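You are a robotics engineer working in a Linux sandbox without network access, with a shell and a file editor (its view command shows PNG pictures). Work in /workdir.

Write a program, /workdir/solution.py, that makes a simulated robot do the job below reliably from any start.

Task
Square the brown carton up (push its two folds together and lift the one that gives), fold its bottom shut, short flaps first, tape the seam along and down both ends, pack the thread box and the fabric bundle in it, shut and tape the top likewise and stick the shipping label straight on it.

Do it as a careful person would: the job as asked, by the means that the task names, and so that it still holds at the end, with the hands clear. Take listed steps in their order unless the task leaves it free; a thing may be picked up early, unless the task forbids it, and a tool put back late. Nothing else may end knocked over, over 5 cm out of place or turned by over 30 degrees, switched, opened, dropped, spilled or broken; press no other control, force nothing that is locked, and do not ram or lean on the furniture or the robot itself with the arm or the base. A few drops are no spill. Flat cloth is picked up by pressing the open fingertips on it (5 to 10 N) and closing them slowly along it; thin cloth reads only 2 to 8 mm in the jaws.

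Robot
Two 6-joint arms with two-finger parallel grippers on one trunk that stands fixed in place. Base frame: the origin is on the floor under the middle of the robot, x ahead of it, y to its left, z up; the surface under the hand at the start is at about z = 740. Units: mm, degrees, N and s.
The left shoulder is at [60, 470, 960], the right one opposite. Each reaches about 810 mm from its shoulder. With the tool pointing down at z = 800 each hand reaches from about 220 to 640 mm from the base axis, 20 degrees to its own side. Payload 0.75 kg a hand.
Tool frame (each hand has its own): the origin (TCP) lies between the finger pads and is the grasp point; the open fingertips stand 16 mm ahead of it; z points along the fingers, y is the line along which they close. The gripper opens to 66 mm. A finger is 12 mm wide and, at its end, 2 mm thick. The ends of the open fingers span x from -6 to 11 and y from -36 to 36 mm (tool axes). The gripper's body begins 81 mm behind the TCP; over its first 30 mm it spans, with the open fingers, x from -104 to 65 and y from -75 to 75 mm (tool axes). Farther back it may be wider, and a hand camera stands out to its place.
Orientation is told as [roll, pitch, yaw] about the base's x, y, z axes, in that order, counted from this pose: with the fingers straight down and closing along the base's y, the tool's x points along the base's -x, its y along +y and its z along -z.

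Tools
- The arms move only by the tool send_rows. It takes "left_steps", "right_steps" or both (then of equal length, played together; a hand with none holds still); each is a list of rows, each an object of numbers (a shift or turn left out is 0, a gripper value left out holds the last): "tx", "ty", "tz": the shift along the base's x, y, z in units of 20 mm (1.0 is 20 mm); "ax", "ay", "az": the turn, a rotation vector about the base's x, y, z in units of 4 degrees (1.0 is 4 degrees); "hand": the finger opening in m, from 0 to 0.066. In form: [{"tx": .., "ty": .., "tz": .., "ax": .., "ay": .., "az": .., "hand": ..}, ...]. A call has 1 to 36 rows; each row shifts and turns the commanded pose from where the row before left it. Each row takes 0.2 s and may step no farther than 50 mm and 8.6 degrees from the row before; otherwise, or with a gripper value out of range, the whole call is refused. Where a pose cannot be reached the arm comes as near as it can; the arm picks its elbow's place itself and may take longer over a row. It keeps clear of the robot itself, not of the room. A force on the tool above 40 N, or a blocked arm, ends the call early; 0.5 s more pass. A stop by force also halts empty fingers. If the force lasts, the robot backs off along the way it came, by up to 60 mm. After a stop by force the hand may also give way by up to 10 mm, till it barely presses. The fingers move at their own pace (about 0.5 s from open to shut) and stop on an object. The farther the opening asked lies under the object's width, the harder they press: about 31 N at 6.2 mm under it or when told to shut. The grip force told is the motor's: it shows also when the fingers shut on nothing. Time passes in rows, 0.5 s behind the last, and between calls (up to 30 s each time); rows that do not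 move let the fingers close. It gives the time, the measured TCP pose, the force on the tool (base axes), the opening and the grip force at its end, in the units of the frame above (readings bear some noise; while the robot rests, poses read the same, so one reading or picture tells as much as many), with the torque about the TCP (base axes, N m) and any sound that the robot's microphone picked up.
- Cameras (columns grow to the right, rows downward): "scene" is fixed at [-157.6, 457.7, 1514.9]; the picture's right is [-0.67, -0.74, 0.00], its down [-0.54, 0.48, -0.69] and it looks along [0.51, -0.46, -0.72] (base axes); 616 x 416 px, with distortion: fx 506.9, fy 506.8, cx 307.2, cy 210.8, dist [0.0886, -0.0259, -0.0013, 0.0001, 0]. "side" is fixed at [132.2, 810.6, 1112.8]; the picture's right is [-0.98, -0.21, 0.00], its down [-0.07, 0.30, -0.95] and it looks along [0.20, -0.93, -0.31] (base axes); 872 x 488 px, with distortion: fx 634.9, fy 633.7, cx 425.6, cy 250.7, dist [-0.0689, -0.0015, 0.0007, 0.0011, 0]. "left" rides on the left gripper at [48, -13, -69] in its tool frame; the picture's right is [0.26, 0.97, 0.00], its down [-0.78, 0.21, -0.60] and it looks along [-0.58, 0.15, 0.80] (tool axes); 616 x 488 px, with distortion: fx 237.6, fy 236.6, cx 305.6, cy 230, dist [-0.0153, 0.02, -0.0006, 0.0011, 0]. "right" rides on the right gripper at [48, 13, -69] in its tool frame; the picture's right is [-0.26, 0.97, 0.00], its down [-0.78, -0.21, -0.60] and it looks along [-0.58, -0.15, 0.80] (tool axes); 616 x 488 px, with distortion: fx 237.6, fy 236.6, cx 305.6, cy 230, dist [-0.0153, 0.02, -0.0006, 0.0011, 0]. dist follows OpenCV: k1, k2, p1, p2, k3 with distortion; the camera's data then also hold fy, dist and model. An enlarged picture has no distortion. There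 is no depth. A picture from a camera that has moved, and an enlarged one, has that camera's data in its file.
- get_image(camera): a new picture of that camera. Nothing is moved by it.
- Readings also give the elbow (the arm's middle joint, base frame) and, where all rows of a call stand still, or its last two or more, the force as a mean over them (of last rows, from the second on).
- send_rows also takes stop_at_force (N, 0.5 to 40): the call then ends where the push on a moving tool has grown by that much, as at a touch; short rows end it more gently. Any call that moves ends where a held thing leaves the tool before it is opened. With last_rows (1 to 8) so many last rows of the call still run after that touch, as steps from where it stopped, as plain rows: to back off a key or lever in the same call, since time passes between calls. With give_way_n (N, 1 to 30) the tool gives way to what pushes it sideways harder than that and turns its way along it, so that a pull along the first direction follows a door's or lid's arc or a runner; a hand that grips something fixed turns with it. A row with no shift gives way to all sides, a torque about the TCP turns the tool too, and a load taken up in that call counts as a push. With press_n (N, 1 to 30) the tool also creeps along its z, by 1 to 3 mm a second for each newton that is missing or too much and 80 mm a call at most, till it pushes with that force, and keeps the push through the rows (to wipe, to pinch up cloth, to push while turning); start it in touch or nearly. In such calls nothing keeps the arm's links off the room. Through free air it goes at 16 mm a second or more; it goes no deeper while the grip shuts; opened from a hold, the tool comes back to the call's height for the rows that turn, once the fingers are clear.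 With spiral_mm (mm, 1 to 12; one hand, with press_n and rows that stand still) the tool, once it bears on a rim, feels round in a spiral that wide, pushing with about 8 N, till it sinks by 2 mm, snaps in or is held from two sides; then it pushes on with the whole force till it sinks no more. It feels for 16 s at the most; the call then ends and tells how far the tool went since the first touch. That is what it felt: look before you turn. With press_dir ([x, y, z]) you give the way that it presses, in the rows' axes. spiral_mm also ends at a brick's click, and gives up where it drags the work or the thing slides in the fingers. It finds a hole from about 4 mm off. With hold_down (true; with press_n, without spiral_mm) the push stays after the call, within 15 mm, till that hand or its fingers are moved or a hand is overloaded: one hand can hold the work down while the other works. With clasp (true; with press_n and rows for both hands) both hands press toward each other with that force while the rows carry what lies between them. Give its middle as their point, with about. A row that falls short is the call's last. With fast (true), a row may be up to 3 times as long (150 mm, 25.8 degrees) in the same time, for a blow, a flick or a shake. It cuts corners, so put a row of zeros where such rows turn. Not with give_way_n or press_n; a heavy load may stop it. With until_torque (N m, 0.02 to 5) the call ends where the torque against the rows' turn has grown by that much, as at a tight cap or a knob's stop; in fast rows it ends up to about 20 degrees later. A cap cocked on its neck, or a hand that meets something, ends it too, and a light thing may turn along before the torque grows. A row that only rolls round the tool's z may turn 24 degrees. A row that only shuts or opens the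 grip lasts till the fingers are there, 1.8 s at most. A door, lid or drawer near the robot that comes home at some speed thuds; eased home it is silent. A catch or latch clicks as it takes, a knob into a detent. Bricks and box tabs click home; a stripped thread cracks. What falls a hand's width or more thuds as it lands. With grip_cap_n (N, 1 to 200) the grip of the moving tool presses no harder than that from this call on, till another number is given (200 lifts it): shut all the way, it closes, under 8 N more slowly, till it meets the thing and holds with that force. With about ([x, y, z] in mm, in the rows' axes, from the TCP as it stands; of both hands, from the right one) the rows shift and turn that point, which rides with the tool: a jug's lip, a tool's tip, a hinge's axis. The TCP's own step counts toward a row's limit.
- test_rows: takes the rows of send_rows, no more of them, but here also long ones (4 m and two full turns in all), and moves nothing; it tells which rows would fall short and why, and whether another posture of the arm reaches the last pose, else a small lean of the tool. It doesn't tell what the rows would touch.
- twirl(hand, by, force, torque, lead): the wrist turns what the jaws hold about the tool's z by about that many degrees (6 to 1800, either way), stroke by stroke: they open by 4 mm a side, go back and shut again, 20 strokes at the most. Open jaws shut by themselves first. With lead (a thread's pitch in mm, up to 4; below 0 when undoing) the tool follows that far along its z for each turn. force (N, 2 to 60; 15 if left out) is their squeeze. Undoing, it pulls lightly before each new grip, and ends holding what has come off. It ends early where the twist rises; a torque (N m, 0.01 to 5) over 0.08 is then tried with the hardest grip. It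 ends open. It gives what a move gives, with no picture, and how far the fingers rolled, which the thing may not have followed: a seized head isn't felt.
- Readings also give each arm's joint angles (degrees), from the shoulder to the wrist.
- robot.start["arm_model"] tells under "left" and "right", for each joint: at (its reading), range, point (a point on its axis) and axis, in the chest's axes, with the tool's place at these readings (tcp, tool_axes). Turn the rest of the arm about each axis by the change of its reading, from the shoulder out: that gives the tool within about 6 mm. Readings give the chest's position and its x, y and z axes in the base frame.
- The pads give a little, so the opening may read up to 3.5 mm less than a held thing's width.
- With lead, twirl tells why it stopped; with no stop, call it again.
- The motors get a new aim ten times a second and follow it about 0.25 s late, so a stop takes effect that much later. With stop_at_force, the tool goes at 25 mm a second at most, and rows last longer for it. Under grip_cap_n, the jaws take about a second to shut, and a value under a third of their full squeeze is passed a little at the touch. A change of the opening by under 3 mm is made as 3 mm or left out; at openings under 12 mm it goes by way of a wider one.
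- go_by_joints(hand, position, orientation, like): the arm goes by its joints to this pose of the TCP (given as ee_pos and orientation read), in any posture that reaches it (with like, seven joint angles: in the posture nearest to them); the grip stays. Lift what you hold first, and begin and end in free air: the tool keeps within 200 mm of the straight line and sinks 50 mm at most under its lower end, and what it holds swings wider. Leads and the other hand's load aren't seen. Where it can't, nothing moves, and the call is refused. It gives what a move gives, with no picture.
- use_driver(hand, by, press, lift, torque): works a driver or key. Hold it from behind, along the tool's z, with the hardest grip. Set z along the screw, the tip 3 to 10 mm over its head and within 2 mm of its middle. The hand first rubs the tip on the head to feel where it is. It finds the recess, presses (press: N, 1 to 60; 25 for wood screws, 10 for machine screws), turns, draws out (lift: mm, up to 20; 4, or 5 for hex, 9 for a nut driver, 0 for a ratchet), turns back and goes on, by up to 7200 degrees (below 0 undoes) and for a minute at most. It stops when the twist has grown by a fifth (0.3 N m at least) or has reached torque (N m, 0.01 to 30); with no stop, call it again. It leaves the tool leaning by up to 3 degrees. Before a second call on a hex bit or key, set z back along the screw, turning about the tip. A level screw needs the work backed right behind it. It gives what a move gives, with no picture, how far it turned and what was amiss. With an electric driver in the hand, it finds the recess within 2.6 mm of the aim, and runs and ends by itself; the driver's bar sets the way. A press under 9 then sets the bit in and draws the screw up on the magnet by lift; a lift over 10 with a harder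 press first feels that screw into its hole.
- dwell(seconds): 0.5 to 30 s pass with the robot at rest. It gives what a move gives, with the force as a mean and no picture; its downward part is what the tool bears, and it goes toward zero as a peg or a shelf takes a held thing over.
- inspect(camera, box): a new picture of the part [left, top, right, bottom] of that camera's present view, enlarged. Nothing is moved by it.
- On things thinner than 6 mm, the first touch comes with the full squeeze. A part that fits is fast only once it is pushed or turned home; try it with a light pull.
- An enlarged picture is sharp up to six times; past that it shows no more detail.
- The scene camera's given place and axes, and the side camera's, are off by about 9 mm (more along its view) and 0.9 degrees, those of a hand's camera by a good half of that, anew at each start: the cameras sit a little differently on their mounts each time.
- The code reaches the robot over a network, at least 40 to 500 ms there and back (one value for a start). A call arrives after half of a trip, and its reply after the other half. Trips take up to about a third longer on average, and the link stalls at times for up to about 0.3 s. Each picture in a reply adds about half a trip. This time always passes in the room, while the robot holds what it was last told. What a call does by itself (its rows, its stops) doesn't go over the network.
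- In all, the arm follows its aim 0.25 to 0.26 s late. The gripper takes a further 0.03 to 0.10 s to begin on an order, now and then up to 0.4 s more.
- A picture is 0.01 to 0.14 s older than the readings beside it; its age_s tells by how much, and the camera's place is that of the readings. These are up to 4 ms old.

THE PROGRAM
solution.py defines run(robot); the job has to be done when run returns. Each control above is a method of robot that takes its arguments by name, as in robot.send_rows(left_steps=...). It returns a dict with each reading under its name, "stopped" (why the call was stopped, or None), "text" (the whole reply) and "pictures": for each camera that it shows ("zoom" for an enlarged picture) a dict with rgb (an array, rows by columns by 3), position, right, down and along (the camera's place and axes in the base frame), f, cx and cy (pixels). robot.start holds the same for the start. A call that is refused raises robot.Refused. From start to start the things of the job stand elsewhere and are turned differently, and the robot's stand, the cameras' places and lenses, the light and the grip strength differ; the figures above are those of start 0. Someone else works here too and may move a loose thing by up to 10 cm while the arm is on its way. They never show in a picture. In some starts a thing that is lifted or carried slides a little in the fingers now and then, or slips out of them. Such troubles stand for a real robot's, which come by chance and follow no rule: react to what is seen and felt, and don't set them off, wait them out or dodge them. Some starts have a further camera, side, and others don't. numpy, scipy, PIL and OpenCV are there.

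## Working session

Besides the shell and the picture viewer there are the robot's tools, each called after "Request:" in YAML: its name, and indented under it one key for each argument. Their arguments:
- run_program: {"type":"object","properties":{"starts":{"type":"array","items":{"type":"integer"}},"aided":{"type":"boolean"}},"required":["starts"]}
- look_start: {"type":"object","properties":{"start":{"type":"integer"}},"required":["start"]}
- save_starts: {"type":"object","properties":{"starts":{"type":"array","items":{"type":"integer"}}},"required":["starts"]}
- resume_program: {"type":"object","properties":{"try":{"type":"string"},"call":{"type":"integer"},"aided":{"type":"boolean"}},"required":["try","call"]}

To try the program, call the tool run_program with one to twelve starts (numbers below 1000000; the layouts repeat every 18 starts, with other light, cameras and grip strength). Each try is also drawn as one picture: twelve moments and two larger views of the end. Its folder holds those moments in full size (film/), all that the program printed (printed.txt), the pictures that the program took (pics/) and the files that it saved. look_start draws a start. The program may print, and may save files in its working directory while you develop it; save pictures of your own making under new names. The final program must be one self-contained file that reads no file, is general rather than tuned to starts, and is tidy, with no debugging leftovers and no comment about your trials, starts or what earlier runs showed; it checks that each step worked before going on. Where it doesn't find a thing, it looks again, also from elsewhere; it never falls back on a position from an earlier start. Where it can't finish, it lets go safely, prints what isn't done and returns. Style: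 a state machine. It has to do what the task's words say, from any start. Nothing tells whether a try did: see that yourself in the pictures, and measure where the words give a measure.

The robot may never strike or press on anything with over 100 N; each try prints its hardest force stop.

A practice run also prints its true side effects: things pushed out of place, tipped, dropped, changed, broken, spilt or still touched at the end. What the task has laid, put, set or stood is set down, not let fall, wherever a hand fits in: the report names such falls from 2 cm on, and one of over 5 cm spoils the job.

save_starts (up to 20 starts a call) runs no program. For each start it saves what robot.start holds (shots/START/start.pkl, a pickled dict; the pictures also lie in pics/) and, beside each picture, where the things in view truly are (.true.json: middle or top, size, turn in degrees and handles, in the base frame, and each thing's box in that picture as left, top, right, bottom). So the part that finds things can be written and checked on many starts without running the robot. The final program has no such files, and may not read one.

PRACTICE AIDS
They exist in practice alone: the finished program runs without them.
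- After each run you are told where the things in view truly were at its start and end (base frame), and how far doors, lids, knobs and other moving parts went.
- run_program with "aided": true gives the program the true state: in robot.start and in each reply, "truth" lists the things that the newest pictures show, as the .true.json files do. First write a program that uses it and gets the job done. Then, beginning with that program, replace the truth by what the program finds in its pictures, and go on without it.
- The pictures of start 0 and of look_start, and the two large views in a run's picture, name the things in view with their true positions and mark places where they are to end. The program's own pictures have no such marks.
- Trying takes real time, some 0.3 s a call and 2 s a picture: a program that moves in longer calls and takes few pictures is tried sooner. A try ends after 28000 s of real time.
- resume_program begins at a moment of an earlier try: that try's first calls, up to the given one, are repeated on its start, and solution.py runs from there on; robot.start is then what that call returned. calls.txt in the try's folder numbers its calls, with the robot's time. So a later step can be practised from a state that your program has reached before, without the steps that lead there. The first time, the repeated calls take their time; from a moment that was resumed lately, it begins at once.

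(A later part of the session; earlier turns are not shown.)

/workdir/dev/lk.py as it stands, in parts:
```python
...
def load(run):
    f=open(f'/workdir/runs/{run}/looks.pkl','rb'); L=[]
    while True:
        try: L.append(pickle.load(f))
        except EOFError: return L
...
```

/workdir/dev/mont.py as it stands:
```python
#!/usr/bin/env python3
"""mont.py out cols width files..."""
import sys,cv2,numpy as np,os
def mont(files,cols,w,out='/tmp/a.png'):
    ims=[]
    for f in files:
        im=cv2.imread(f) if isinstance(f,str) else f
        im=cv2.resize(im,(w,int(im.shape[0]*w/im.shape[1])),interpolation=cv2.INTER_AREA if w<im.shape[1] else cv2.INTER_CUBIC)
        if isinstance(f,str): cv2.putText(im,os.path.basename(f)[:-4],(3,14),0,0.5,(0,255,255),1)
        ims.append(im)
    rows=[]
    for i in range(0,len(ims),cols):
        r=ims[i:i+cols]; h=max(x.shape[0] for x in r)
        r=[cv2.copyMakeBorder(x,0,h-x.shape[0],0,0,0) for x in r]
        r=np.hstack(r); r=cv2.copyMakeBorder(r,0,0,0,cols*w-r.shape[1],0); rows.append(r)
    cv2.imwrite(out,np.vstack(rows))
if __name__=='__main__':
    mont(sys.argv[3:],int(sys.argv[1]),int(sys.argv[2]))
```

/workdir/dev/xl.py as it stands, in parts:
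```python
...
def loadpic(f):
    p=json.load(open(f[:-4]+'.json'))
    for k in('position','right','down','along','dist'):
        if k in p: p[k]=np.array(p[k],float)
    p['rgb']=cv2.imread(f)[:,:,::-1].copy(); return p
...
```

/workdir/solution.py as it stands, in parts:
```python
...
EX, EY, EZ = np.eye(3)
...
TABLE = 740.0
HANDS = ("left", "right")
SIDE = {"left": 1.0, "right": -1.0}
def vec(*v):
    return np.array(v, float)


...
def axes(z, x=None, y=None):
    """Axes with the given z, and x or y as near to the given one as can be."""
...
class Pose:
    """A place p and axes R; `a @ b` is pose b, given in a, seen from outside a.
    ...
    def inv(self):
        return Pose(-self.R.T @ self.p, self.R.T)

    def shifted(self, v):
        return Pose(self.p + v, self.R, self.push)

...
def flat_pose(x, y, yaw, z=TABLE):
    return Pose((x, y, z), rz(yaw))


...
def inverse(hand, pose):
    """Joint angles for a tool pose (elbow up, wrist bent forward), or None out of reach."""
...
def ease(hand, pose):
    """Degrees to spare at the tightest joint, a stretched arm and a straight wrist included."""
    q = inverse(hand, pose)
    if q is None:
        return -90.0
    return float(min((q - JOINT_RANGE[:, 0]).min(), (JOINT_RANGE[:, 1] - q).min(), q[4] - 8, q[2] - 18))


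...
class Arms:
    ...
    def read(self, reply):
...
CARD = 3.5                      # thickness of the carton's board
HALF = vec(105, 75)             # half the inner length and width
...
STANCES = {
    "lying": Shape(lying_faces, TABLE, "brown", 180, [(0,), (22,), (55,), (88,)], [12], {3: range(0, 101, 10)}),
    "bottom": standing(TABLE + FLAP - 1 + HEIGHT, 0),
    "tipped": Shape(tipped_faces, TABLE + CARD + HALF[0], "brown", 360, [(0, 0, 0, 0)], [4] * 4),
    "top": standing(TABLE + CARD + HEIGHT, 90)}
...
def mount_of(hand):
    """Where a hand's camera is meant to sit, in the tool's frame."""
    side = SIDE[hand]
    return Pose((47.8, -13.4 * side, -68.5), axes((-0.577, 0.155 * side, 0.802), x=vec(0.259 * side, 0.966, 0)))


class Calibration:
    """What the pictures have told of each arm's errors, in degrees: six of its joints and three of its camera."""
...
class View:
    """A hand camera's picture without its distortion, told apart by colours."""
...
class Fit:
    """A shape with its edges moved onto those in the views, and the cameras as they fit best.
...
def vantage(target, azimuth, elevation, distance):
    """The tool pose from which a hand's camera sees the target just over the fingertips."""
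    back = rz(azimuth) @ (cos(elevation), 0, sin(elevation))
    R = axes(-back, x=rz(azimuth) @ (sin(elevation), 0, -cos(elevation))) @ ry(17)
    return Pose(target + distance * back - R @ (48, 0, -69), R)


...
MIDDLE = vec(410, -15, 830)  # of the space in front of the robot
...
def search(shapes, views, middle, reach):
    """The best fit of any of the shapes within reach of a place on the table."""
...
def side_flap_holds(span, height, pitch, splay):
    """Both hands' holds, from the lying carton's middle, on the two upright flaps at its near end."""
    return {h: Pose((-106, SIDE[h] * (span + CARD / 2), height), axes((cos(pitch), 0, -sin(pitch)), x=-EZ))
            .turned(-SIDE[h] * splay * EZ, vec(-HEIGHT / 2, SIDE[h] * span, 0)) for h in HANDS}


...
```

Request:
run_program:
  starts: [222,224,225,226,227,228]

```text
start 222: the program ran to its end; ended at 926 s after 481 calls; force stops 0; side effects: none; picture: runs/102_start222/film.png
truly, at the start (base frame, mm): brown carton middle [474.0, 30.0, 742.0], turned -80.0 degrees; thread box middle [564.0, 232.0, 762.0], turned -7.0 degrees; brown carton inside top [430.0, 22.0, 818.0], turned -80.0 degrees; fabric bundle middle [538.0, -492.0, 759.0], turned 11.0 degrees; shipping label middle [690.0, 297.0, 815.0], turned -93.0 degrees; brown carton back bottom flap middle [413.0, -134.0, 751.0], turned to 0.0 degrees (shut 90.0, open 0.0); brown carton left bottom flap middle [385.0, 44.0, 748.0], turned to 0.0 degrees (shut 90.0, open 0.0); brown carton right bottom flap middle [422.0, -162.0, 744.0], turned to -0.0 degrees (shut 90.0, open 0.0); brown carton left wall middle [469.0, 59.0, 748.0], turned to 2.0 degrees (shut 90.0, open 0.0); brown carton front bottom flap middle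 [387.0, 14.0, 742.0], turned to 0.0 degrees (shut 90.0, open 0.0); brown carton back wall middle [501.0, -118.0, 751.0], turned to 178.0 degrees (shut 90.0, open 0.0); brown carton left top flap middle [553.0, 74.0, 748.0], turned to 0.0 degrees (shut 90.0, open 0.0); brown carton right wall middle [506.0, -148.0, 744.0], turned to 2.0 degrees (shut 90.0, open 0.0); brown carton front top flap middle [562.0, 45.0, 742.0], turned to 0.0 degrees (shut 90.0, open 0.0); brown carton back top flap middle [588.0, -102.0, 751.0], turned to 0.0 degrees (shut 90.0, open 0.0); brown carton right top flap middle [590.0, -132.0, 744.0], turned to -0.0 degrees (shut 90.0, open 0.0)
truly, at the end (base frame, mm): brown carton middle [427.0, -102.0, 792.0], turned 170.0 degrees; thread box middle [429.0, -70.0, 769.0], turned -10.0 degrees; brown carton inside top [440.0, -27.0, 748.0], turned 170.0 degrees; fabric bundle middle [450.0, 18.0, 766.0], turned -9.0 degrees; shipping label middle [452.0, 3.0, 845.0], turned -99.0 degrees; brown carton right top flap middle [374.0, -17.0, 839.0], turned to 90.0 degrees (shut 90.0, open 0.0); brown carton front top flap middle [434.0, -65.0, 843.0], turned to 90.1 degrees (shut 90.0, open 0.0); brown carton back top flap middle [451.0, 11.0, 843.0], turned to 90.3 degrees (shut 90.0, open 0.0); brown carton right wall middle [337.0, -9.0, 792.0], turned to 91.7 degrees (shut 90.0, open 0.0); brown carton left top flap middle [510.0, -37.0, 839.0], turned to 90.0 degrees (shut 90.0, open 0.0); brown carton back wall middle [458.0, 48.0, 792.0], turned to 88.3 degrees (shut 90.0, open 0.0); brown carton right bottom flap middle [374.0, -17.0, 745.0], turned to 89.7 degrees (shut 90.0, open 0.0); brown carton front bottom flap middle [434.0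, -65.0, 742.0], turned to 90.0 degrees (shut 90.0, open 0.0); brown carton back bottom flap middle [451.0, 11.0, 742.0], turned to 90.0 degrees (shut 90.0, open 0.0); brown carton left wall middle [548.0, -45.0, 792.0], turned to 91.7 degrees (shut 90.0, open 0.0)
truly, parts that move: brown carton back bottom flap turns from 90 (shut) to 0 (open) degrees: 0 at the start, -49.2 to 90.3 on the way, 90 at the end; brown carton left bottom flap turns from 90 (shut) to 0 (open) degrees: 0 at the start, -20.3 to 132.1 on the way, 89.7 at the end; brown carton right bottom flap turns from 90 (shut) to 0 (open) degrees: -0 at the start, -17.6 to 133.7 on the way, 89.7 at the end; brown carton left wall turns from 90 (shut) to 0 (open) degrees: 2 at the start, 2 to 135 on the way, 91.7 at the end; brown carton front bottom flap turns from 90 (shut) to 0 (open) degrees: 0 at the start, -70.6 to 90.3 on the way, 90 at the end; brown carton back wall turns from 90 (shut) to 0 (open) degrees: 178 at the start, 45 to 178 on the way, 88.3 at the end; brown carton left top flap turns from 90 (shut) to 0 (open) degrees: 0 at the start, 0 to 117.4 on the way, 90 at the end; brown carton right wall turns from 90 (shut) to 0 (open) degrees: 2 at the start, 2 to 135 on the way, 91.7 at the end
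stand_on_bottom: the left hand cannot get there
Done.

start 224: the program ran to its end; ended at 1129 s after 479 calls; force stops 0; side effects: none; picture: runs/102_start224/film.png
truly, at the start (base frame, mm): brown carton middle [445.0, 10.0, 742.0], turned -90.0 degrees; thread box middle [351.0, 240.0, 762.0], turned 161.0 degrees; brown carton inside top [400.0, 10.0, 818.0], turned -90.0 degrees; fabric bundle middle [565.0, -490.0, 759.0], turned 2.0 degrees; shipping label middle [585.0, 275.0, 815.0], turned -90.0 degrees; brown carton back bottom flap middle [356.0, -140.0, 751.0], turned to 0.0 degrees (shut 90.0, open 0.0); brown carton back wall middle [445.0, -140.0, 751.0], turned to 178.0 degrees (shut 90.0, open 0.0); brown carton back top flap middle [534.0, -140.0, 751.0], turned to 0.0 degrees (shut 90.0, open 0.0); brown carton front bottom flap middle [356.0, 10.0, 742.0], turned to 0.0 degrees (shut 90.0, open 0.0); brown carton left bottom flap middle [360.0, 40.0, 748.0], turned to 0.0 degrees (shut 90.0, open 0.0); brown carton left wall middle [445.0, 40.0, 748.0], turned to 2.0 degrees (shut 90.0, open 0.0); brown carton front top flap middle [534.0, 10.0, 742.0], turned to 0.0 degrees (shut 90.0, open 0.0); red tape gun middle [474.0, -366.0, 769.0], turned 10.0 degrees; brown carton left top flap middle [530.0, 40.0, 748.0], turned to 0.0 degrees (shut 90.0, open 0.0); label feeder middle [611.0, 275.0, 777.0], turned -90.0 degrees; leaflet middle [804.0, -65.0, 873.0], turned -90.0 degrees
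truly, at the end (base frame, mm): brown carton middle [389.0, -112.0, 792.0], turned 159.0 degrees; thread box middle [396.0, -80.0, 769.0], turned 160.0 degrees; brown carton inside top [416.0, -40.0, 748.0], turned 159.0 degrees; fabric bundle middle [427.0, 1.0, 766.0], turned -21.0 degrees; shipping label middle [431.0, -16.0, 845.0], turned -112.0 degrees; brown carton front top flap middle [402.0, -76.0, 843.0], turned to 90.1 degrees (shut 90.0, open 0.0); brown carton right top flap middle [354.0, -18.0, 839.0], turned to 90.0 degrees (shut 90.0, open 0.0); brown carton back top flap middle [434.0, -6.0, 843.0], turned to 90.3 degrees (shut 90.0, open 0.0); brown carton right wall middle [319.0, -3.0, 792.0], turned to 91.8 degrees (shut 90.0, open 0.0); brown carton left top flap middle [483.0, -64.0, 839.0], turned to 90.0 degrees (shut 90.0, open 0.0); brown carton back wall middle [448.0, 30.0, 792.0], turned to 88.2 degrees (shut 90.0, open 0.0); brown carton front bottom flap middle [402.0, -76.0, 742.0], turned to 90.0 degrees (shut 90.0, open 0.0); brown carton left wall middle [518.0, -79.0, 792.0], turned to 91.8 degrees (shut 90.0, open 0.0); brown carton back bottom flap middle [434.0, -6.0, 742.0], turned to 90.0 degrees (shut 90.0, open 0.0); brown carton left bottom flap middle [483.0, -64.0, 745.0], turned to 89.7 degrees (shut 90.0, open 0.0)
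truly, parts that move: brown carton back bottom flap turns from 90 (shut) to 0 (open) degrees: 0 at the start, -49.2 to 90.3 on the way, 90 at the end; brown carton back wall turns from 90 (shut) to 0 (open) degrees: 178 at the start, 45 to 178 on the way, 88.2 at the end; brown carton back top flap turns from 90 (shut) to 0 (open) degrees: 0 at the start, -48.5 to 90.3 on the way, 90.3 at the end; brown carton front bottom flap turns from 90 (shut) to 0 (open) degrees: 0 at the start, -70.9 to 90.3 on the way, 90 at the end; brown carton left bottom flap turns from 90 (shut) to 0 (open) degrees: 0 at the start, -19.8 to 130.6 on the way, 89.7 at the end; brown carton left wall turns from 90 (shut) to 0 (open) degrees: 2 at the start, 2 to 135 on the way, 91.8 at the end; brown carton front top flap turns from 90 (shut) to 0 (open) degrees: 0 at the start, -70.1 to 90.3 on the way, 90.1 at the end; brown carton left top flap turns from 90 (shut) to 0 (open) degrees: 0 at the start, 0 to 119.8 on the way, 90 at the end
Done.

start 225: the program ran to its end; ended at 1016 s after 446 calls; force stops 0; side effects: none; picture: runs/102_start225/film.png
truly, at the start (base frame, mm): brown carton middle [390.0, 3.0, 742.0], turned -111.0 degrees; thread box middle [341.0, 289.0, 762.0], turned -83.0 degrees; brown carton inside top [348.0, 19.0, 818.0], turned -111.0 degrees; fabric bundle middle [465.0, -490.0, 759.0], turned 2.0 degrees; shipping label middle [485.0, 275.0, 815.0], turned -90.0 degrees; brown carton back top flap middle [420.0, -169.0, 751.0], turned to 0.0 degrees (shut 90.0, open 0.0); brown carton back wall middle [337.0, -137.0, 751.0], turned to 178.0 degrees (shut 90.0, open 0.0); brown carton back bottom flap middle [254.0, -106.0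, 751.0], turned to 0.0 degrees (shut 90.0, open 0.0); brown carton front top flap middle [473.0, -29.0, 742.0], turned to 0.0 degrees (shut 90.0, open 0.0); brown carton right bottom flap middle [247.0, -135.0, 744.0], turned to -0.0 degrees (shut 90.0, open 0.0); brown carton left top flap middle [480.0, 1.0, 748.0], turned to 0.0 degrees (shut 90.0, open 0.0); brown carton left wall middle [401.0, 31.0, 748.0], turned to 2.0 degrees (shut 90.0, open 0.0); brown carton left bottom flap middle [321.0, 61.0, 748.0], turned to 0.0 degrees (shut 90.0, open 0.0); red tape gun middle [374.0, -366.0, 769.0], turned 10.0 degrees; brown carton front bottom flap middle [307.0, 34.0, 742.0], turned to 0.0 degrees (shut 90.0, open 0.0); label feeder middle [511.0, 275.0, 777.0], turned -90.0 degrees
truly, at the end (base frame, mm): brown carton middle [426.0, -100.0, 792.0], turned 169.0 degrees; thread box middle [429.0, -70.0, 769.0], turned -11.0 degrees; brown carton inside top [441.0, -25.0, 748.0], turned 169.0 degrees; fabric bundle middle [447.0, 17.0, 766.0], turned -11.0 degrees; shipping label middle [454.0, -2.0, 845.0], turned -101.0 degrees; brown carton right top flap middle [375.0, -14.0, 839.0], turned to 90.0 degrees (shut 90.0, open 0.0); brown carton front top flap middle [433.0, -63.0, 843.0], turned to 90.2 degrees (shut 90.0, open 0.0); brown carton back top flap middle [452.0, 12.0, 843.0], turned to 90.3 degrees (shut 90.0, open 0.0); brown carton right wall middle [338.0, -5.0, 792.0], turned to 91.6 degrees (shut 90.0, open 0.0); brown carton left top flap middle [511.0, -37.0, 839.0], turned to 90.0 degrees (shut 90.0, open 0.0); brown carton back wall middle [459.0, 50.0, 792.0], turned to 88.4 degrees (shut 90.0, open 0.0); brown carton right bottom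 flap middle [375.0, -14.0, 745.0], turned to 89.7 degrees (shut 90.0, open 0.0); brown carton front bottom flap middle [433.0, -63.0, 742.0], turned to 90.0 degrees (shut 90.0, open 0.0); brown carton back bottom flap middle [452.0, 12.0, 742.0], turned to 90.0 degrees (shut 90.0, open 0.0); brown carton left wall middle [548.0, -45.0, 792.0], turned to 91.6 degrees (shut 90.0, open 0.0)
truly, parts that move: brown carton back top flap turns from 90 (shut) to 0 (open) degrees: 0 at the start, -46.6 to 90.3 on the way, 90.3 at the end; brown carton back wall turns from 90 (shut) to 0 (open) degrees: 178 at the start, 45 to 178 on the way, 88.4 at the end; brown carton back bottom flap turns from 90 (shut) to 0 (open) degrees: 0 at the start, -48.1 to 90.3 on the way, 90 at the end; brown carton front top flap turns from 90 (shut) to 0 (open) degrees: 0 at the start, -70.5 to 90.3 on the way, 90.2 at the end; brown carton right bottom flap turns from 90 (shut) to 0 (open) degrees: -0 at the start, -16.5 to 134.5 on the way, 89.7 at the end; brown carton left top flap turns from 90 (shut) to 0 (open) degrees: 0 at the start, 0 to 120.7 on the way, 90 at the end; brown carton left wall turns from 90 (shut) to 0 (open) degrees: 2 at the start, 2 to 135 on the way, 91.6 at the end; brown carton left bottom flap turns from 90 (shut) to 0 (open) degrees: 0 at the start, -16.6 to 131.8 on the way, 89.7 at the end
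Done.

start 226: the program ran to its end; ended at 988 s after 466 calls; force stops 0; side effects: none; picture: runs/102_start226/film.png
truly, at the start (base frame, mm): brown carton middle [445.0, 10.0, 742.0], turned -90.0 degrees; thread box middle [379.0, 229.0, 762.0], turned 172.0 degrees; brown carton inside top [400.0, 10.0, 818.0], turned -90.0 degrees; fabric bundle middle [565.0, -490.0, 759.0], turned 2.0 degrees; shipping label middle [585.0, 275.0, 815.0], turned -90.0 degrees; brown carton back bottom flap middle [356.0, -140.0, 751.0], turned to 0.0 degrees (shut 90.0, open 0.0); brown carton right bottom flap middle [360.0, -170.0, 744.0], turned to -0.0 degrees (shut 90.0, open 0.0); brown carton back wall middle [445.0, -140.0, 751.0], turned to 178.0 degrees (shut 90.0, open 0.0); brown carton left bottom flap middle [360.0, 40.0, 748.0], turned to 0.0 degrees (shut 90.0, open 0.0); brown carton right wall middle [445.0, -170.0, 744.0], turned to 2.0 degrees (shut 90.0, open 0.0); brown carton left wall middle [445.0, 40.0, 748.0], turned to 2.0 degrees (shut 90.0, open 0.0); brown carton front bottom flap middle [356.0, 10.0, 742.0], turned to 0.0 degrees (shut 90.0, open 0.0); brown carton back top flap middle [534.0, -140.0, 751.0], turned to 0.0 degrees (shut 90.0, open 0.0); brown carton left top flap middle [530.0, 40.0, 748.0], turned to 0.0 degrees (shut 90.0, open 0.0); label feeder middle [611.0, 275.0, 777.0], turned -90.0 degrees; brown carton right top flap middle [530.0, -170.0, 744.0], turned to -0.0 degrees (shut 90.0, open 0.0)
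truly, at the end (base frame, mm): brown carton middle [397.0, -115.0, 792.0], turned 161.0 degrees; thread box middle [406.0, -83.0, 769.0], turned 165.0 degrees; brown carton inside top [422.0, -43.0, 748.0], turned 161.0 degrees; fabric bundle middle [432.0, 0.0, 766.0], turned -18.0 degrees; shipping label middle [444.0, -16.0, 845.0], turned -109.0 degrees; brown carton front top flap middle [410.0, -79.0, 843.0], turned to 90.0 degrees (shut 90.0, open 0.0); brown carton right top flap middle [359.0, -22.0, 839.0], turned to 90.0 degrees (shut 90.0, open 0.0); brown carton back top flap middle [439.0, -7.0, 843.0], turned to 90.3 degrees (shut 90.0, open 0.0); brown carton right wall middle [323.0, -9.0, 792.0], turned to 91.7 degrees (shut 90.0, open 0.0); brown carton left top flap middle [490.0, -64.0, 839.0], turned to 90.0 degrees (shut 90.0, open 0.0); brown carton back wall middle [451.0, 29.0, 792.0], turned to 88.3 degrees (shut 90.0, open 0.0); brown carton right bottom flap middle [359.0, -22.0, 745.0], turned to 89.7 degrees (shut 90.0, open 0.0); brown carton front bottom flap middle [410.0, -79.0, 742.0], turned to 90.0 degrees (shut 90.0, open 0.0); brown carton left wall middle [525.0, -77.0, 792.0], turned to 91.7 degrees (shut 90.0, open 0.0); brown carton back bottom flap middle [439.0, -7.0, 742.0], turned to 90.0 degrees (shut 90.0, open 0.0); brown carton left bottom flap middle [490.0, -64.0, 745.0], turned to 89.7 degrees (shut 90.0, open 0.0)
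truly, parts that move: brown carton back bottom flap turns from 90 (shut) to 0 (open) degrees: 0 at the start, -49.1 to 90.3 on the way, 90 at the end; brown carton right bottom flap turns from 90 (shut) to 0 (open) degrees: -0 at the start, -18.4 to 132.6 on the way, 89.7 at the end; brown carton back wall turns from 90 (shut) to 0 (open) degrees: 178 at the start, 45 to 178 on the way, 88.3 at the end; brown carton left bottom flap turns from 90 (shut) to 0 (open) degrees: 0 at the start, -17.1 to 132.5 on the way, 89.7 at the end; brown carton right wall turns from 90 (shut) to 0 (open) degrees: 2 at the start, 2 to 135 on the way, 91.7 at the end; brown carton left wall turns from 90 (shut) to 0 (open) degrees: 2 at the start, 2 to 135 on the way, 91.7 at the end; brown carton front bottom flap turns from 90 (shut) to 0 (open) degrees: 0 at the start, -71 to 90.3 on the way, 90 at the end; brown carton back top flap turns from 90 (shut) to 0 (open) degrees: 0 at the start, -49.3 to 90.3 on the way, 90.3 at the end
Done.

start 227: the program ran to its end; ended at 926 s after 456 calls; force stops 0; side effects: none; picture: runs/102_start227/film.png
truly, at the start (base frame, mm): thread box middle [363.0, 278.0, 762.0], turned -160.0 degrees; brown carton inside top [473.0, 73.0, 818.0], turned -173.0 degrees; fabric bundle middle [465.0, -490.0, 759.0], turned 2.0 degrees; shipping label middle [485.0, 275.0, 815.0], turned -90.0 degrees; brown carton back top flap middle [340.0, -77.0, 751.0], turned to 0.0 degrees (shut 90.0, open 0.0); brown carton right top flap middle [309.0, -77.0, 744.0], turned to -0.0 degrees (shut 90.0, open 0.0); brown carton back wall middle [329.0, 11.0, 751.0], turned to 178.0 degrees (shut 90.0, open 0.0); brown carton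 right wall middle [299.0, 8.0, 744.0], turned to 2.0 degrees (shut 90.0, open 0.0); brown carton front top flap middle [489.0, -59.0, 742.0], turned to 0.0 degrees (shut 90.0, open 0.0); label feeder middle [511.0, 275.0, 777.0], turned -90.0 degrees; brown carton back bottom flap middle [319.0, 99.0, 751.0], turned to 0.0 degrees (shut 90.0, open 0.0); brown carton left top flap middle [518.0, -52.0, 748.0], turned to 0.0 degrees (shut 90.0, open 0.0); brown carton right bottom flap middle [289.0, 92.0, 744.0], turned to -0.0 degrees (shut 90.0, open 0.0); brown carton front bottom flap middle [468.0, 117.0, 742.0], turned to 0.0 degrees (shut 90.0, open 0.0); brown carton left wall middle [508.0, 32.0, 748.0], turned to 2.0 degrees (shut 90.0, open 0.0); brown carton left bottom flap middle [498.0, 117.0, 748.0], turned to 0.0 degrees (shut 90.0, open 0.0)
truly, at the end (base frame, mm): brown carton middle [408.0, -116.0, 792.0], turned 162.0 degrees; thread box middle [418.0, -87.0, 769.0], turned 163.0 degrees; brown carton inside top [432.0, -43.0, 748.0], turned 162.0 degrees; fabric bundle middle [439.0, -2.0, 766.0], turned -18.0 degrees; shipping label middle [447.0, -19.0, 845.0], turned -108.0 degrees; brown carton right top flap middle [368.0, -23.0, 839.0], turned to 90.0 degrees (shut 90.0, open 0.0); brown carton front top flap middle [420.0, -79.0, 843.0], turned to 90.2 degrees (shut 90.0, open 0.0); brown carton back top flap middle [448.0, -7.0, 843.0], turned to 90.3 degrees (shut 90.0, open 0.0); brown carton right wall middle [333.0, -10.0, 792.0], turned to 91.7 degrees (shut 90.0, open 0.0); brown carton left top flap middle [500.0, -64.0, 839.0], turned to 90.0 degrees (shut 90.0, open 0.0); brown carton back wall middle [460.0, 29.0, 792.0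], turned to 88.3 degrees (shut 90.0, open 0.0); brown carton left wall middle [536.0, -77.0, 792.0], turned to 91.7 degrees (shut 90.0, open 0.0); brown carton back bottom flap middle [448.0, -7.0, 742.0], turned to 90.0 degrees (shut 90.0, open 0.0); red tape gun middle [370.0, -374.0, 769.0], turned 4.0 degrees; brown carton left bottom flap middle [500.0, -64.0, 745.0], turned to 89.7 degrees (shut 90.0, open 0.0)
truly, parts that move: brown carton back top flap turns from 90 (shut) to 0 (open) degrees: 0 at the start, -49.1 to 90.3 on the way, 90.3 at the end; brown carton right top flap turns from 90 (shut) to 0 (open) degrees: -0 at the start, -0 to 120.3 on the way, 90 at the end; brown carton back wall turns from 90 (shut) to 0 (open) degrees: 178 at the start, 45 to 178 on the way, 88.3 at the end; brown carton right wall turns from 90 (shut) to 0 (open) degrees: 2 at the start, 2 to 135 on the way, 91.7 at the end; brown carton front top flap turns from 90 (shut) to 0 (open) degrees: 0 at the start, -71.7 to 90.3 on the way, 90.2 at the end; brown carton back bottom flap turns from 90 (shut) to 0 (open) degrees: 0 at the start, -49.1 to 90.3 on the way, 90 at the end; brown carton left top flap turns from 90 (shut) to 0 (open) degrees: 0 at the start, 0 to 119.6 on the way, 90 at the end; brown carton right bottom flap turns from 90 (shut) to 0 (open) degrees: -0 at the start, -18.9 to 139.9 on the way, 89.7 at the end
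Done.

start 228: the program ran to its end; ended at 900 s after 459 calls; force stops 0; side effects: none; picture: runs/102_start228/film.png
truly, at the start (base frame, mm): brown carton middle [411.0, 19.0, 742.0], turned -87.0 degrees; thread box middle [359.0, 307.0, 762.0], turned -58.0 degrees; brown carton inside top [366.0, 17.0, 818.0], turned -87.0 degrees; fabric bundle middle [584.0, -406.0, 759.0], turned -94.0 degrees; shipping label middle [485.0, 275.0, 815.0], turned -90.0 degrees; label feeder middle [511.0, 275.0, 777.0], turned -90.0 degrees; brown carton left wall middle [409.0, 49.0, 748.0], turned to 2.0 degrees (shut 90.0, open 0.0); brown carton left bottom flap middle [325.0, 45.0, 748.0], turned to 0.0 degrees (shut 90.0, open 0.0); brown carton left top flap middle [494.0, 53.0, 748.0], turned to 0.0 degrees (shut 90.0, open 0.0); brown carton front bottom flap middle [322.0, 15.0, 742.0], turned to 0.0 degrees (shut 90.0, open 0.0); brown carton front top flap middle [500.0, 23.0, 742.0], turned to 0.0 degrees (shut 90.0, open 0.0); brown carton back bottom flap middle [329.0, -135.0, 751.0], turned to 0.0 degrees (shut 90.0, open 0.0); brown carton right bottom flap middle [335.0, -165.0, 744.0], turned to -0.0 degrees (shut 90.0, open 0.0); brown carton back wall middle [418.0, -130.0, 751.0], turned to 178.0 degrees (shut 90.0, open 0.0); brown carton right wall middle [419.0, -161.0, 744.0], turned to 2.0 degrees (shut 90.0, open 0.0); brown carton back top flap middle [507.0, -126.0, 751.0], turned to 0.0 degrees (shut 90.0, open 0.0)
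truly, at the end (base frame, mm): brown carton middle [423.0, -115.0, 792.0], turned 166.0 degrees; thread box middle [428.0, -84.0, 769.0], turned -12.0 degrees; brown carton inside top [442.0, -41.0, 748.0], turned 166.0 degrees; fabric bundle middle [447.0, 2.0, 766.0], turned 165.0 degrees; shipping label middle [455.0, -16.0, 845.0], turned -104.0 degrees; brown carton right top flap middle [377.0, -26.0, 839.0], turned to 90.0 degrees (shut 90.0, open 0.0); brown carton front top flap middle [432.0, -78.0, 843.0], turned to 90.1 degrees (shut 90.0, open 0.0); brown carton back top flap middle [455.0, -4.0, 843.0], turned to 90.3 degrees (shut 90.0, open 0.0); brown carton right wall middle [340.0, -15.0, 792.0], turned to 91.6 degrees (shut 90.0, open 0.0); brown carton left top flap middle [511.0, -57.0, 839.0], turned to 90.0 degrees (shut 90.0, open 0.0); brown carton back wall middle [465.0, 33.0, 792.0], turned to 88.4 degrees (shut 90.0, open 0.0); brown carton right bottom flap middle [377.0, -26.0, 745.0], turned to 89.7 degrees (shut 90.0, open 0.0); brown carton front bottom flap middle [432.0, -78.0, 742.0], turned to 90.0 degrees (shut 90.0, open 0.0); brown carton left wall middle [547.0, -67.0, 792.0], turned to 91.6 degrees (shut 90.0, open 0.0); brown carton back bottom flap middle [455.0, -4.0, 742.0], turned to 90.0 degrees (shut 90.0, open 0.0)
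truly, parts that move: brown carton left wall turns from 90 (shut) to 0 (open) degrees: 2 at the start, 2 to 135 on the way, 91.6 at the end; brown carton left bottom flap turns from 90 (shut) to 0 (open) degrees: 0 at the start, -17.7 to 131.4 on the way, 89.7 at the end; brown carton left top flap turns from 90 (shut) to 0 (open) degrees: 0 at the start, 0 to 116.3 on the way, 90 at the end; brown carton front bottom flap turns from 90 (shut) to 0 (open) degrees: 0 at the start, -71.7 to 90.3 on the way, 90 at the end; brown carton front top flap turns from 90 (shut) to 0 (open) degrees: 0 at the start, -70.5 to 90.3 on the way, 90.1 at the end; brown carton back bottom flap turns from 90 (shut) to 0 (open) degrees: 0 at the start, -48.9 to 90.3 on the way, 90 at the end; brown carton right bottom flap turns from 90 (shut) to 0 (open) degrees: -0 at the start, -17.1 to 133.4 on the way, 89.7 at the end; brown carton back wall turns from 90 (shut) to 0 (open) degrees: 178 at the start, 45 to 178 on the way, 88.4 at the end
Done.
```

```bash
cd /workdir; cp solution.py good_102.py; python3 dev/legs.py '102_*'; cp /tmp/a.png /tmp/legs.png; python3 dev/ends.py '102_*'
```

```text
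(no output)
```

View /tmp/legs.png

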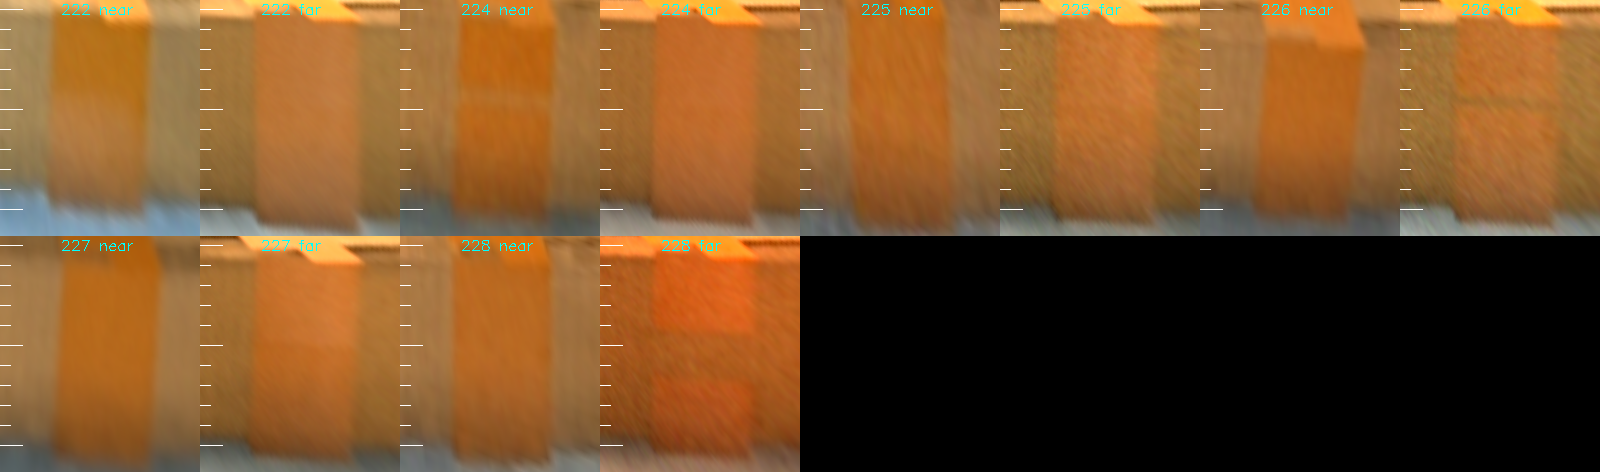

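View /tmp/a.png

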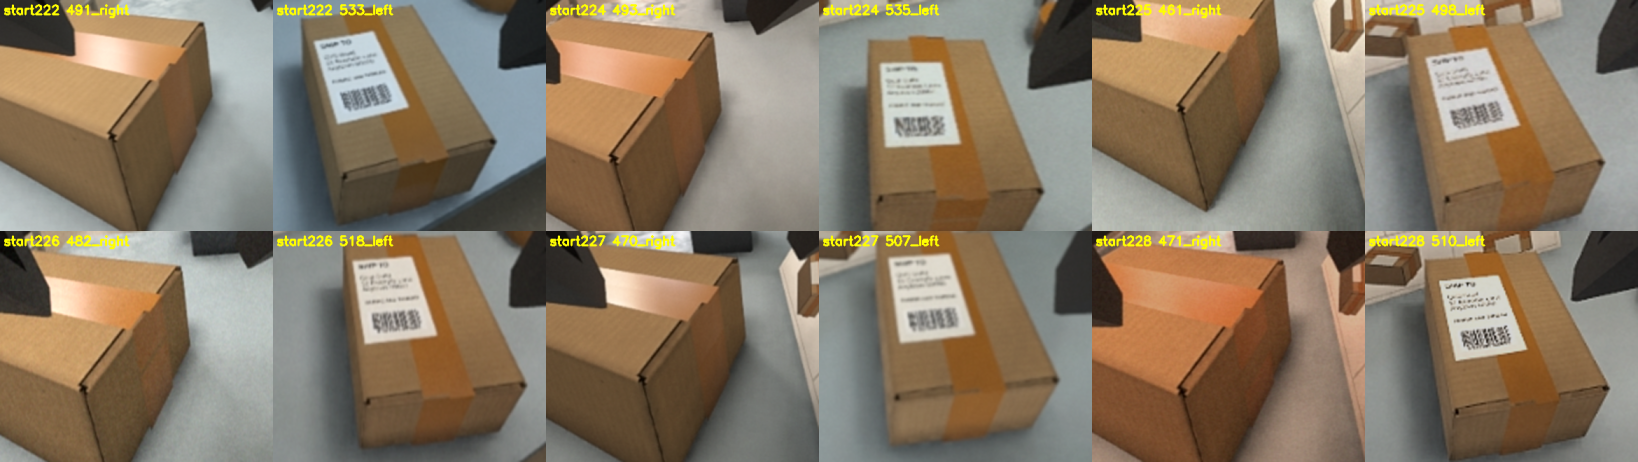

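```bash
cd /workdir; cat > dev/tipped.py <<'E'
import sys,glob,os,json
sys.path.insert(0,'/workdir/dev'); from xl import loadpic
exec(open('/workdir/solution.py').read())
def mk(f,hand):
    p=loadpic(f); read=Pose(p['position'],axes(p['along'],x=vec(*p['right'])))@mount_of(hand).inv()
    return View(p,hand,66,inverse(hand,read),Calibration())
num=lambda f:int(os.path.basename(f).split('_')[0])
d=sys.argv[1]; fs=sorted(glob.glob(d+'/pics/*left.png'),key=num)
for f in fs:
    g=d+'/pics/%03d_right.png'%(num(f)+1)
    if int(sys.argv[2])<num(f)<int(sys.argv[3]) and os.path.exists(g):
        fit=search([STANCES['tipped']],[mk(f,'left'),mk(g,'right')],vec(450,-30,800),140)
        print(num(f),fit.values.round(),round(fit.found,2))
E
python3 dev/tipped.py runs/102_start222 240 320; ls runs/102_start222/pics | grep png | awk -F_ '$1>235 && $1<330' | tr '\n' ' '
python3 - <<'E'
exec(open('/workdir/solution.py').read())
holds=side_flap_holds(HALF[1],12,20,17)
for yaw in (-20,-10,-3,10):
  print('yaw',yaw)
  for y in (70,20,-30,-80,-130):
    row=''
    for x in (350,380,410,450,500,550):
        m=flat_pose(x,y,yaw,TABLE+HALF[0]+CARD)
        e=[min(ease(h,m@holds[h].shifted(-SIDE[h]*9*EY)@Pose(-b*EZ)) for b in (55,0)) for h in HANDS]
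        row+='%4d/%-4d'%tuple(e)
    print('%5d'%y,row)
E
```

```text
260 [394. -35. 165.  -7.   3.   1.   0.] 0.59
266 [414. -60. -22.   0.  -0.   0.   0.] 0.4
276 [434. -21. 175.  -1.  -1.  -0.  -0.] 0.83
283 [434. -21. 176.  -1.  -0.  -1.  -0.] 0.83
286 [432. -29. -81.  -0.   3.   1.   0.] 0.53
298 [460. -21.   0.  -3.  -1.   0.  -1.] 0.56
302 [429. -36.  -1.  -0.   0.  -0.   0.] 0.62
316 [360.  -7. 152.  -0.   1.  -9.   0.] 0.59
260_left.png 261_right.png 263_right.png 266_left.png 267_right.png 276_left.png 277_right.png 283_left.png 284_right.png 286_left.png 287_right.png 298_left.png 299_right.png 302_left.png 303_right.png 316_left.png 317_right.png 319_left.png 321_left.png 325_left.png yaw -20
   70   -1/20    -1/20    -1/20    -2/19    -4/17    -2/15  
   20    4/27     3/27     3/27     1/27     0/25    -3/23  
  -30   10/33     9/33     8/33     7/33     5/31     2/29  
  -80   17/26    16/26    15/27    13/28    11/30     9/33  
 -130   24/19    23/19    22/20    21/21    19/23    17/26  
yaw -10
   70    5/28     5/28     5/28     5/27     4/25     4/23  
   20   12/34    12/34    11/34    11/33    11/31    10/29  
  -30   19/26    19/27    18/27    18/28    18/29    17/32  
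  -80   27/19    26/19    26/20    26/20    25/22    25/24  
 -130   32/12    32/12    31/12    30/13    28/15    25/16  
yaw -3
   70   11/32    10/32    10/32    11/31    11/29    11/27  
   20   18/29    18/29    18/29    18/29    18/31    19/32  
  -30   25/21    25/21    25/21    25/22    26/23    26/24  
  -80   33/14    33/14    33/14    33/14    31/15    28/17  
 -130   29/7     28/6     28/7     27/7     25/9     22/10  
yaw 10
   70   21/25    21/25    21/25    22/24    23/24    25/24  
   20   28/18    28/17    28/17    29/17    31/16    33/16  
  -30   33/11    33/10    33/10    32/10    30/9     28/9   
  -80   27/4     27/3     26/4     25/4     24/3     21/2   
 -130   19/-3    19/-2    19/-1    18/0     16/-1    13/-2  
```

```bash
cd /workdir; cat > dev/tipped.py <<'E'
import sys,glob,os,json
os.environ['OMP_NUM_THREADS']='1'; os.environ['OPENBLAS_NUM_THREADS']='1'
sys.path.insert(0,'/workdir/dev'); from xl import loadpic
exec(open(sys.argv[1]).read())
from multiprocessing import Pool
def mk(f,hand):
    p=loadpic(f); read=Pose(p['position'],axes(p['along'],x=vec(*p['right'])))@mount_of(hand).inv()
    return View(p,hand,66,inverse(hand,read),Calibration())
num=lambda f:int(os.path.basename(f).split('_')[0])
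J=lambda f: json.load(open(f[:-4]+'.json'))
def one(d):
    fs=sorted(glob.glob(d+'/pics/*.png'),key=num)
    far=[f for f in fs if f.endswith('_right.png') and J(f)['along'][1]>0.6 and J(f)['position'][0]>480 and J(f)['position'][1]>-380 and 980<J(f)['position'][2]<1120]
    if not far: return d+' -'
    c=(vantage(MIDDLE,138,55,430)@mount_of('left')).p
    L=[f for f in fs if num(f)>num(far[0]) and f.endswith('left.png') and np.linalg.norm(J(f)['position']-c)<50 and os.path.exists(d+'/pics/%03d_right.png'%(num(f)+1))]
    f=L[0]; vs=[mk(f,'left'),mk(d+'/pics/%03d_right.png'%(num(f)+1),'right')]; S=STANCES['tipped']
    fits=[search([STANCES['bottom'],S],vs,vec(425,-42,800),140)]+[Fit(S,vec(445,-28,yaw,0,0,0,0),vs) for yaw in(-3,177)]
    return d[14:]+' %d '%num(f)+' | '.join('%s%s f%.2f m%d'%('' if fit.shape is S else 'BOTTOM',fit.values[:3].round(),fit.found,fit.merit) for fit in fits)
for o in Pool(2).map(one,sorted(sum((glob.glob('/workdir/runs/'+g) for g in sys.argv[2:]),[]))): print(o)
E
python3 dev/tipped.py solution.py '102_*' '100_*' '098_*' '097_*'; P=runs/102_start222/pics; python3 dev/mont.py 4 400 $P/276_left.png $P/277_right.png $P/283_left.png $P/284_right.png
```

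```text
097_start210 266 [490. -20.  -5.] f0.93 m404 | [487. -19.  -4.] f0.92 m402 | [423. -19. 175.] f0.67 m263
097_start211 262 [467. -30.  -7.] f0.91 m348 | [465. -29.  -7.] f0.90 m343 | [468. -33. 172.] f0.45 m110
097_start212 359 [463. -24.  -4.] f0.89 m357 | [462. -23.  -4.] f0.88 m350 | [463. -24. 173.] f0.42 m97
097_start213 275 [412.   9.  87.] f0.66 m265 | [465. -28.  -5.] f0.93 m414 | [454. -23. 176.] f0.40 m107
097_start214 255 [487. -42.  -6.] f0.96 m404 | [465. -28.  -3.] f0.60 m157 | [453. -37. 179.] f0.62 m184
097_start215 254 [474. -44.  -6.] f0.90 m333 | [470. -41.  -6.] f0.91 m337 | [428. -49. 175.] f0.57 m167
098_start200 262 [466. -36.  -8.] f0.75 m304 | [463. -36.  -7.] f0.76 m308 | [448. -30. 173.] f0.44 m110
098_start201 255 [468. -26.  -6.] f0.92 m376 | [467. -25.  -5.] f0.91 m375 | [415. -26. 179.] f0.64 m219
098_start216 259 [481. -30.  -6.] f0.94 m434 | [478. -28.  -5.] f0.94 m432 | [405. -18. 176.] f0.77 m335
098_start217 264 [464. -26.  -4.] f0.90 m380 | [464. -28.  -4.] f0.90 m379 | [430. -31. 180.] f0.56 m177
098_start218 265 [468. -38.  -7.] f0.88 m348 | [467. -34.  -6.] f0.87 m348 | [436. -31. 174.] f0.51 m148
098_start219 271 [470. -34.  -6.] f0.88 m317 | [467. -30.  -5.] f0.90 m323 | [401. -25. 175.] f0.77 m272
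100_start220 256 [470. -43.  -8.] f0.93 m355 | [467. -40.  -7.] f0.93 m353 | [444. -40. 172.] f0.48 m117
100_start221 271 [466. -32.  -7.] f0.92 m397 | [464. -33.  -7.] f0.91 m394 | [448. -24. 171.] f0.37 m106
100_start223 271 [474. -30.  -5.] f0.90 m309 | [470. -31.  -4.] f0.90 m305 | [419. -27. 172.] f0.52 m152
100_start236 256 [467. -40.  -8.] f0.91 m385 | [467. -36.  -8.] f0.91 m385 | [449. -30. 174.] f0.49 m130
100_start237 264 [478. -39.  -7.] f0.91 m354 | [472. -36.  -6.] f0.88 m336 | [419. -28. 176.] f0.68 m229
100_start255 266 [472. -30.  -6.] f0.93 m355 | [471. -29.  -6.] f0.93 m355 | [403. -23. 174.] f0.80 m305
102_start222 276 [435. -19. 175.] f0.83 m286 | [433. -17.  -5.] f0.26 m7 | [433. -19. 176.] f0.83 m283
102_start224 282 [407.  12.  88.] f0.62 m221 | [459. -25.  -5.] f0.91 m371 | [452. -23. 176.] f0.48 m121
102_start225 255 [458. -28.  -4.] f0.91 m407 | [458. -28.  -4.] f0.91 m407 | [450. -29. 177.] f0.46 m121
102_start226 271 [475. -41.  -7.] f0.93 m353 | [473. -40.  -7.] f0.93 m353 | [422. -38. 176.] f0.66 m212
102_start227 262 [472. -36.  -7.] f0.90 m386 | [469. -33.  -6.] f0.91 m388 | [402. -31. 175.] f0.75 m306
102_start228 269 [465. -30.  -7.] f0.89 m409 | [463. -29.  -6.] f0.90 m409 | [474. -27. 178.] f0.41 m105
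```

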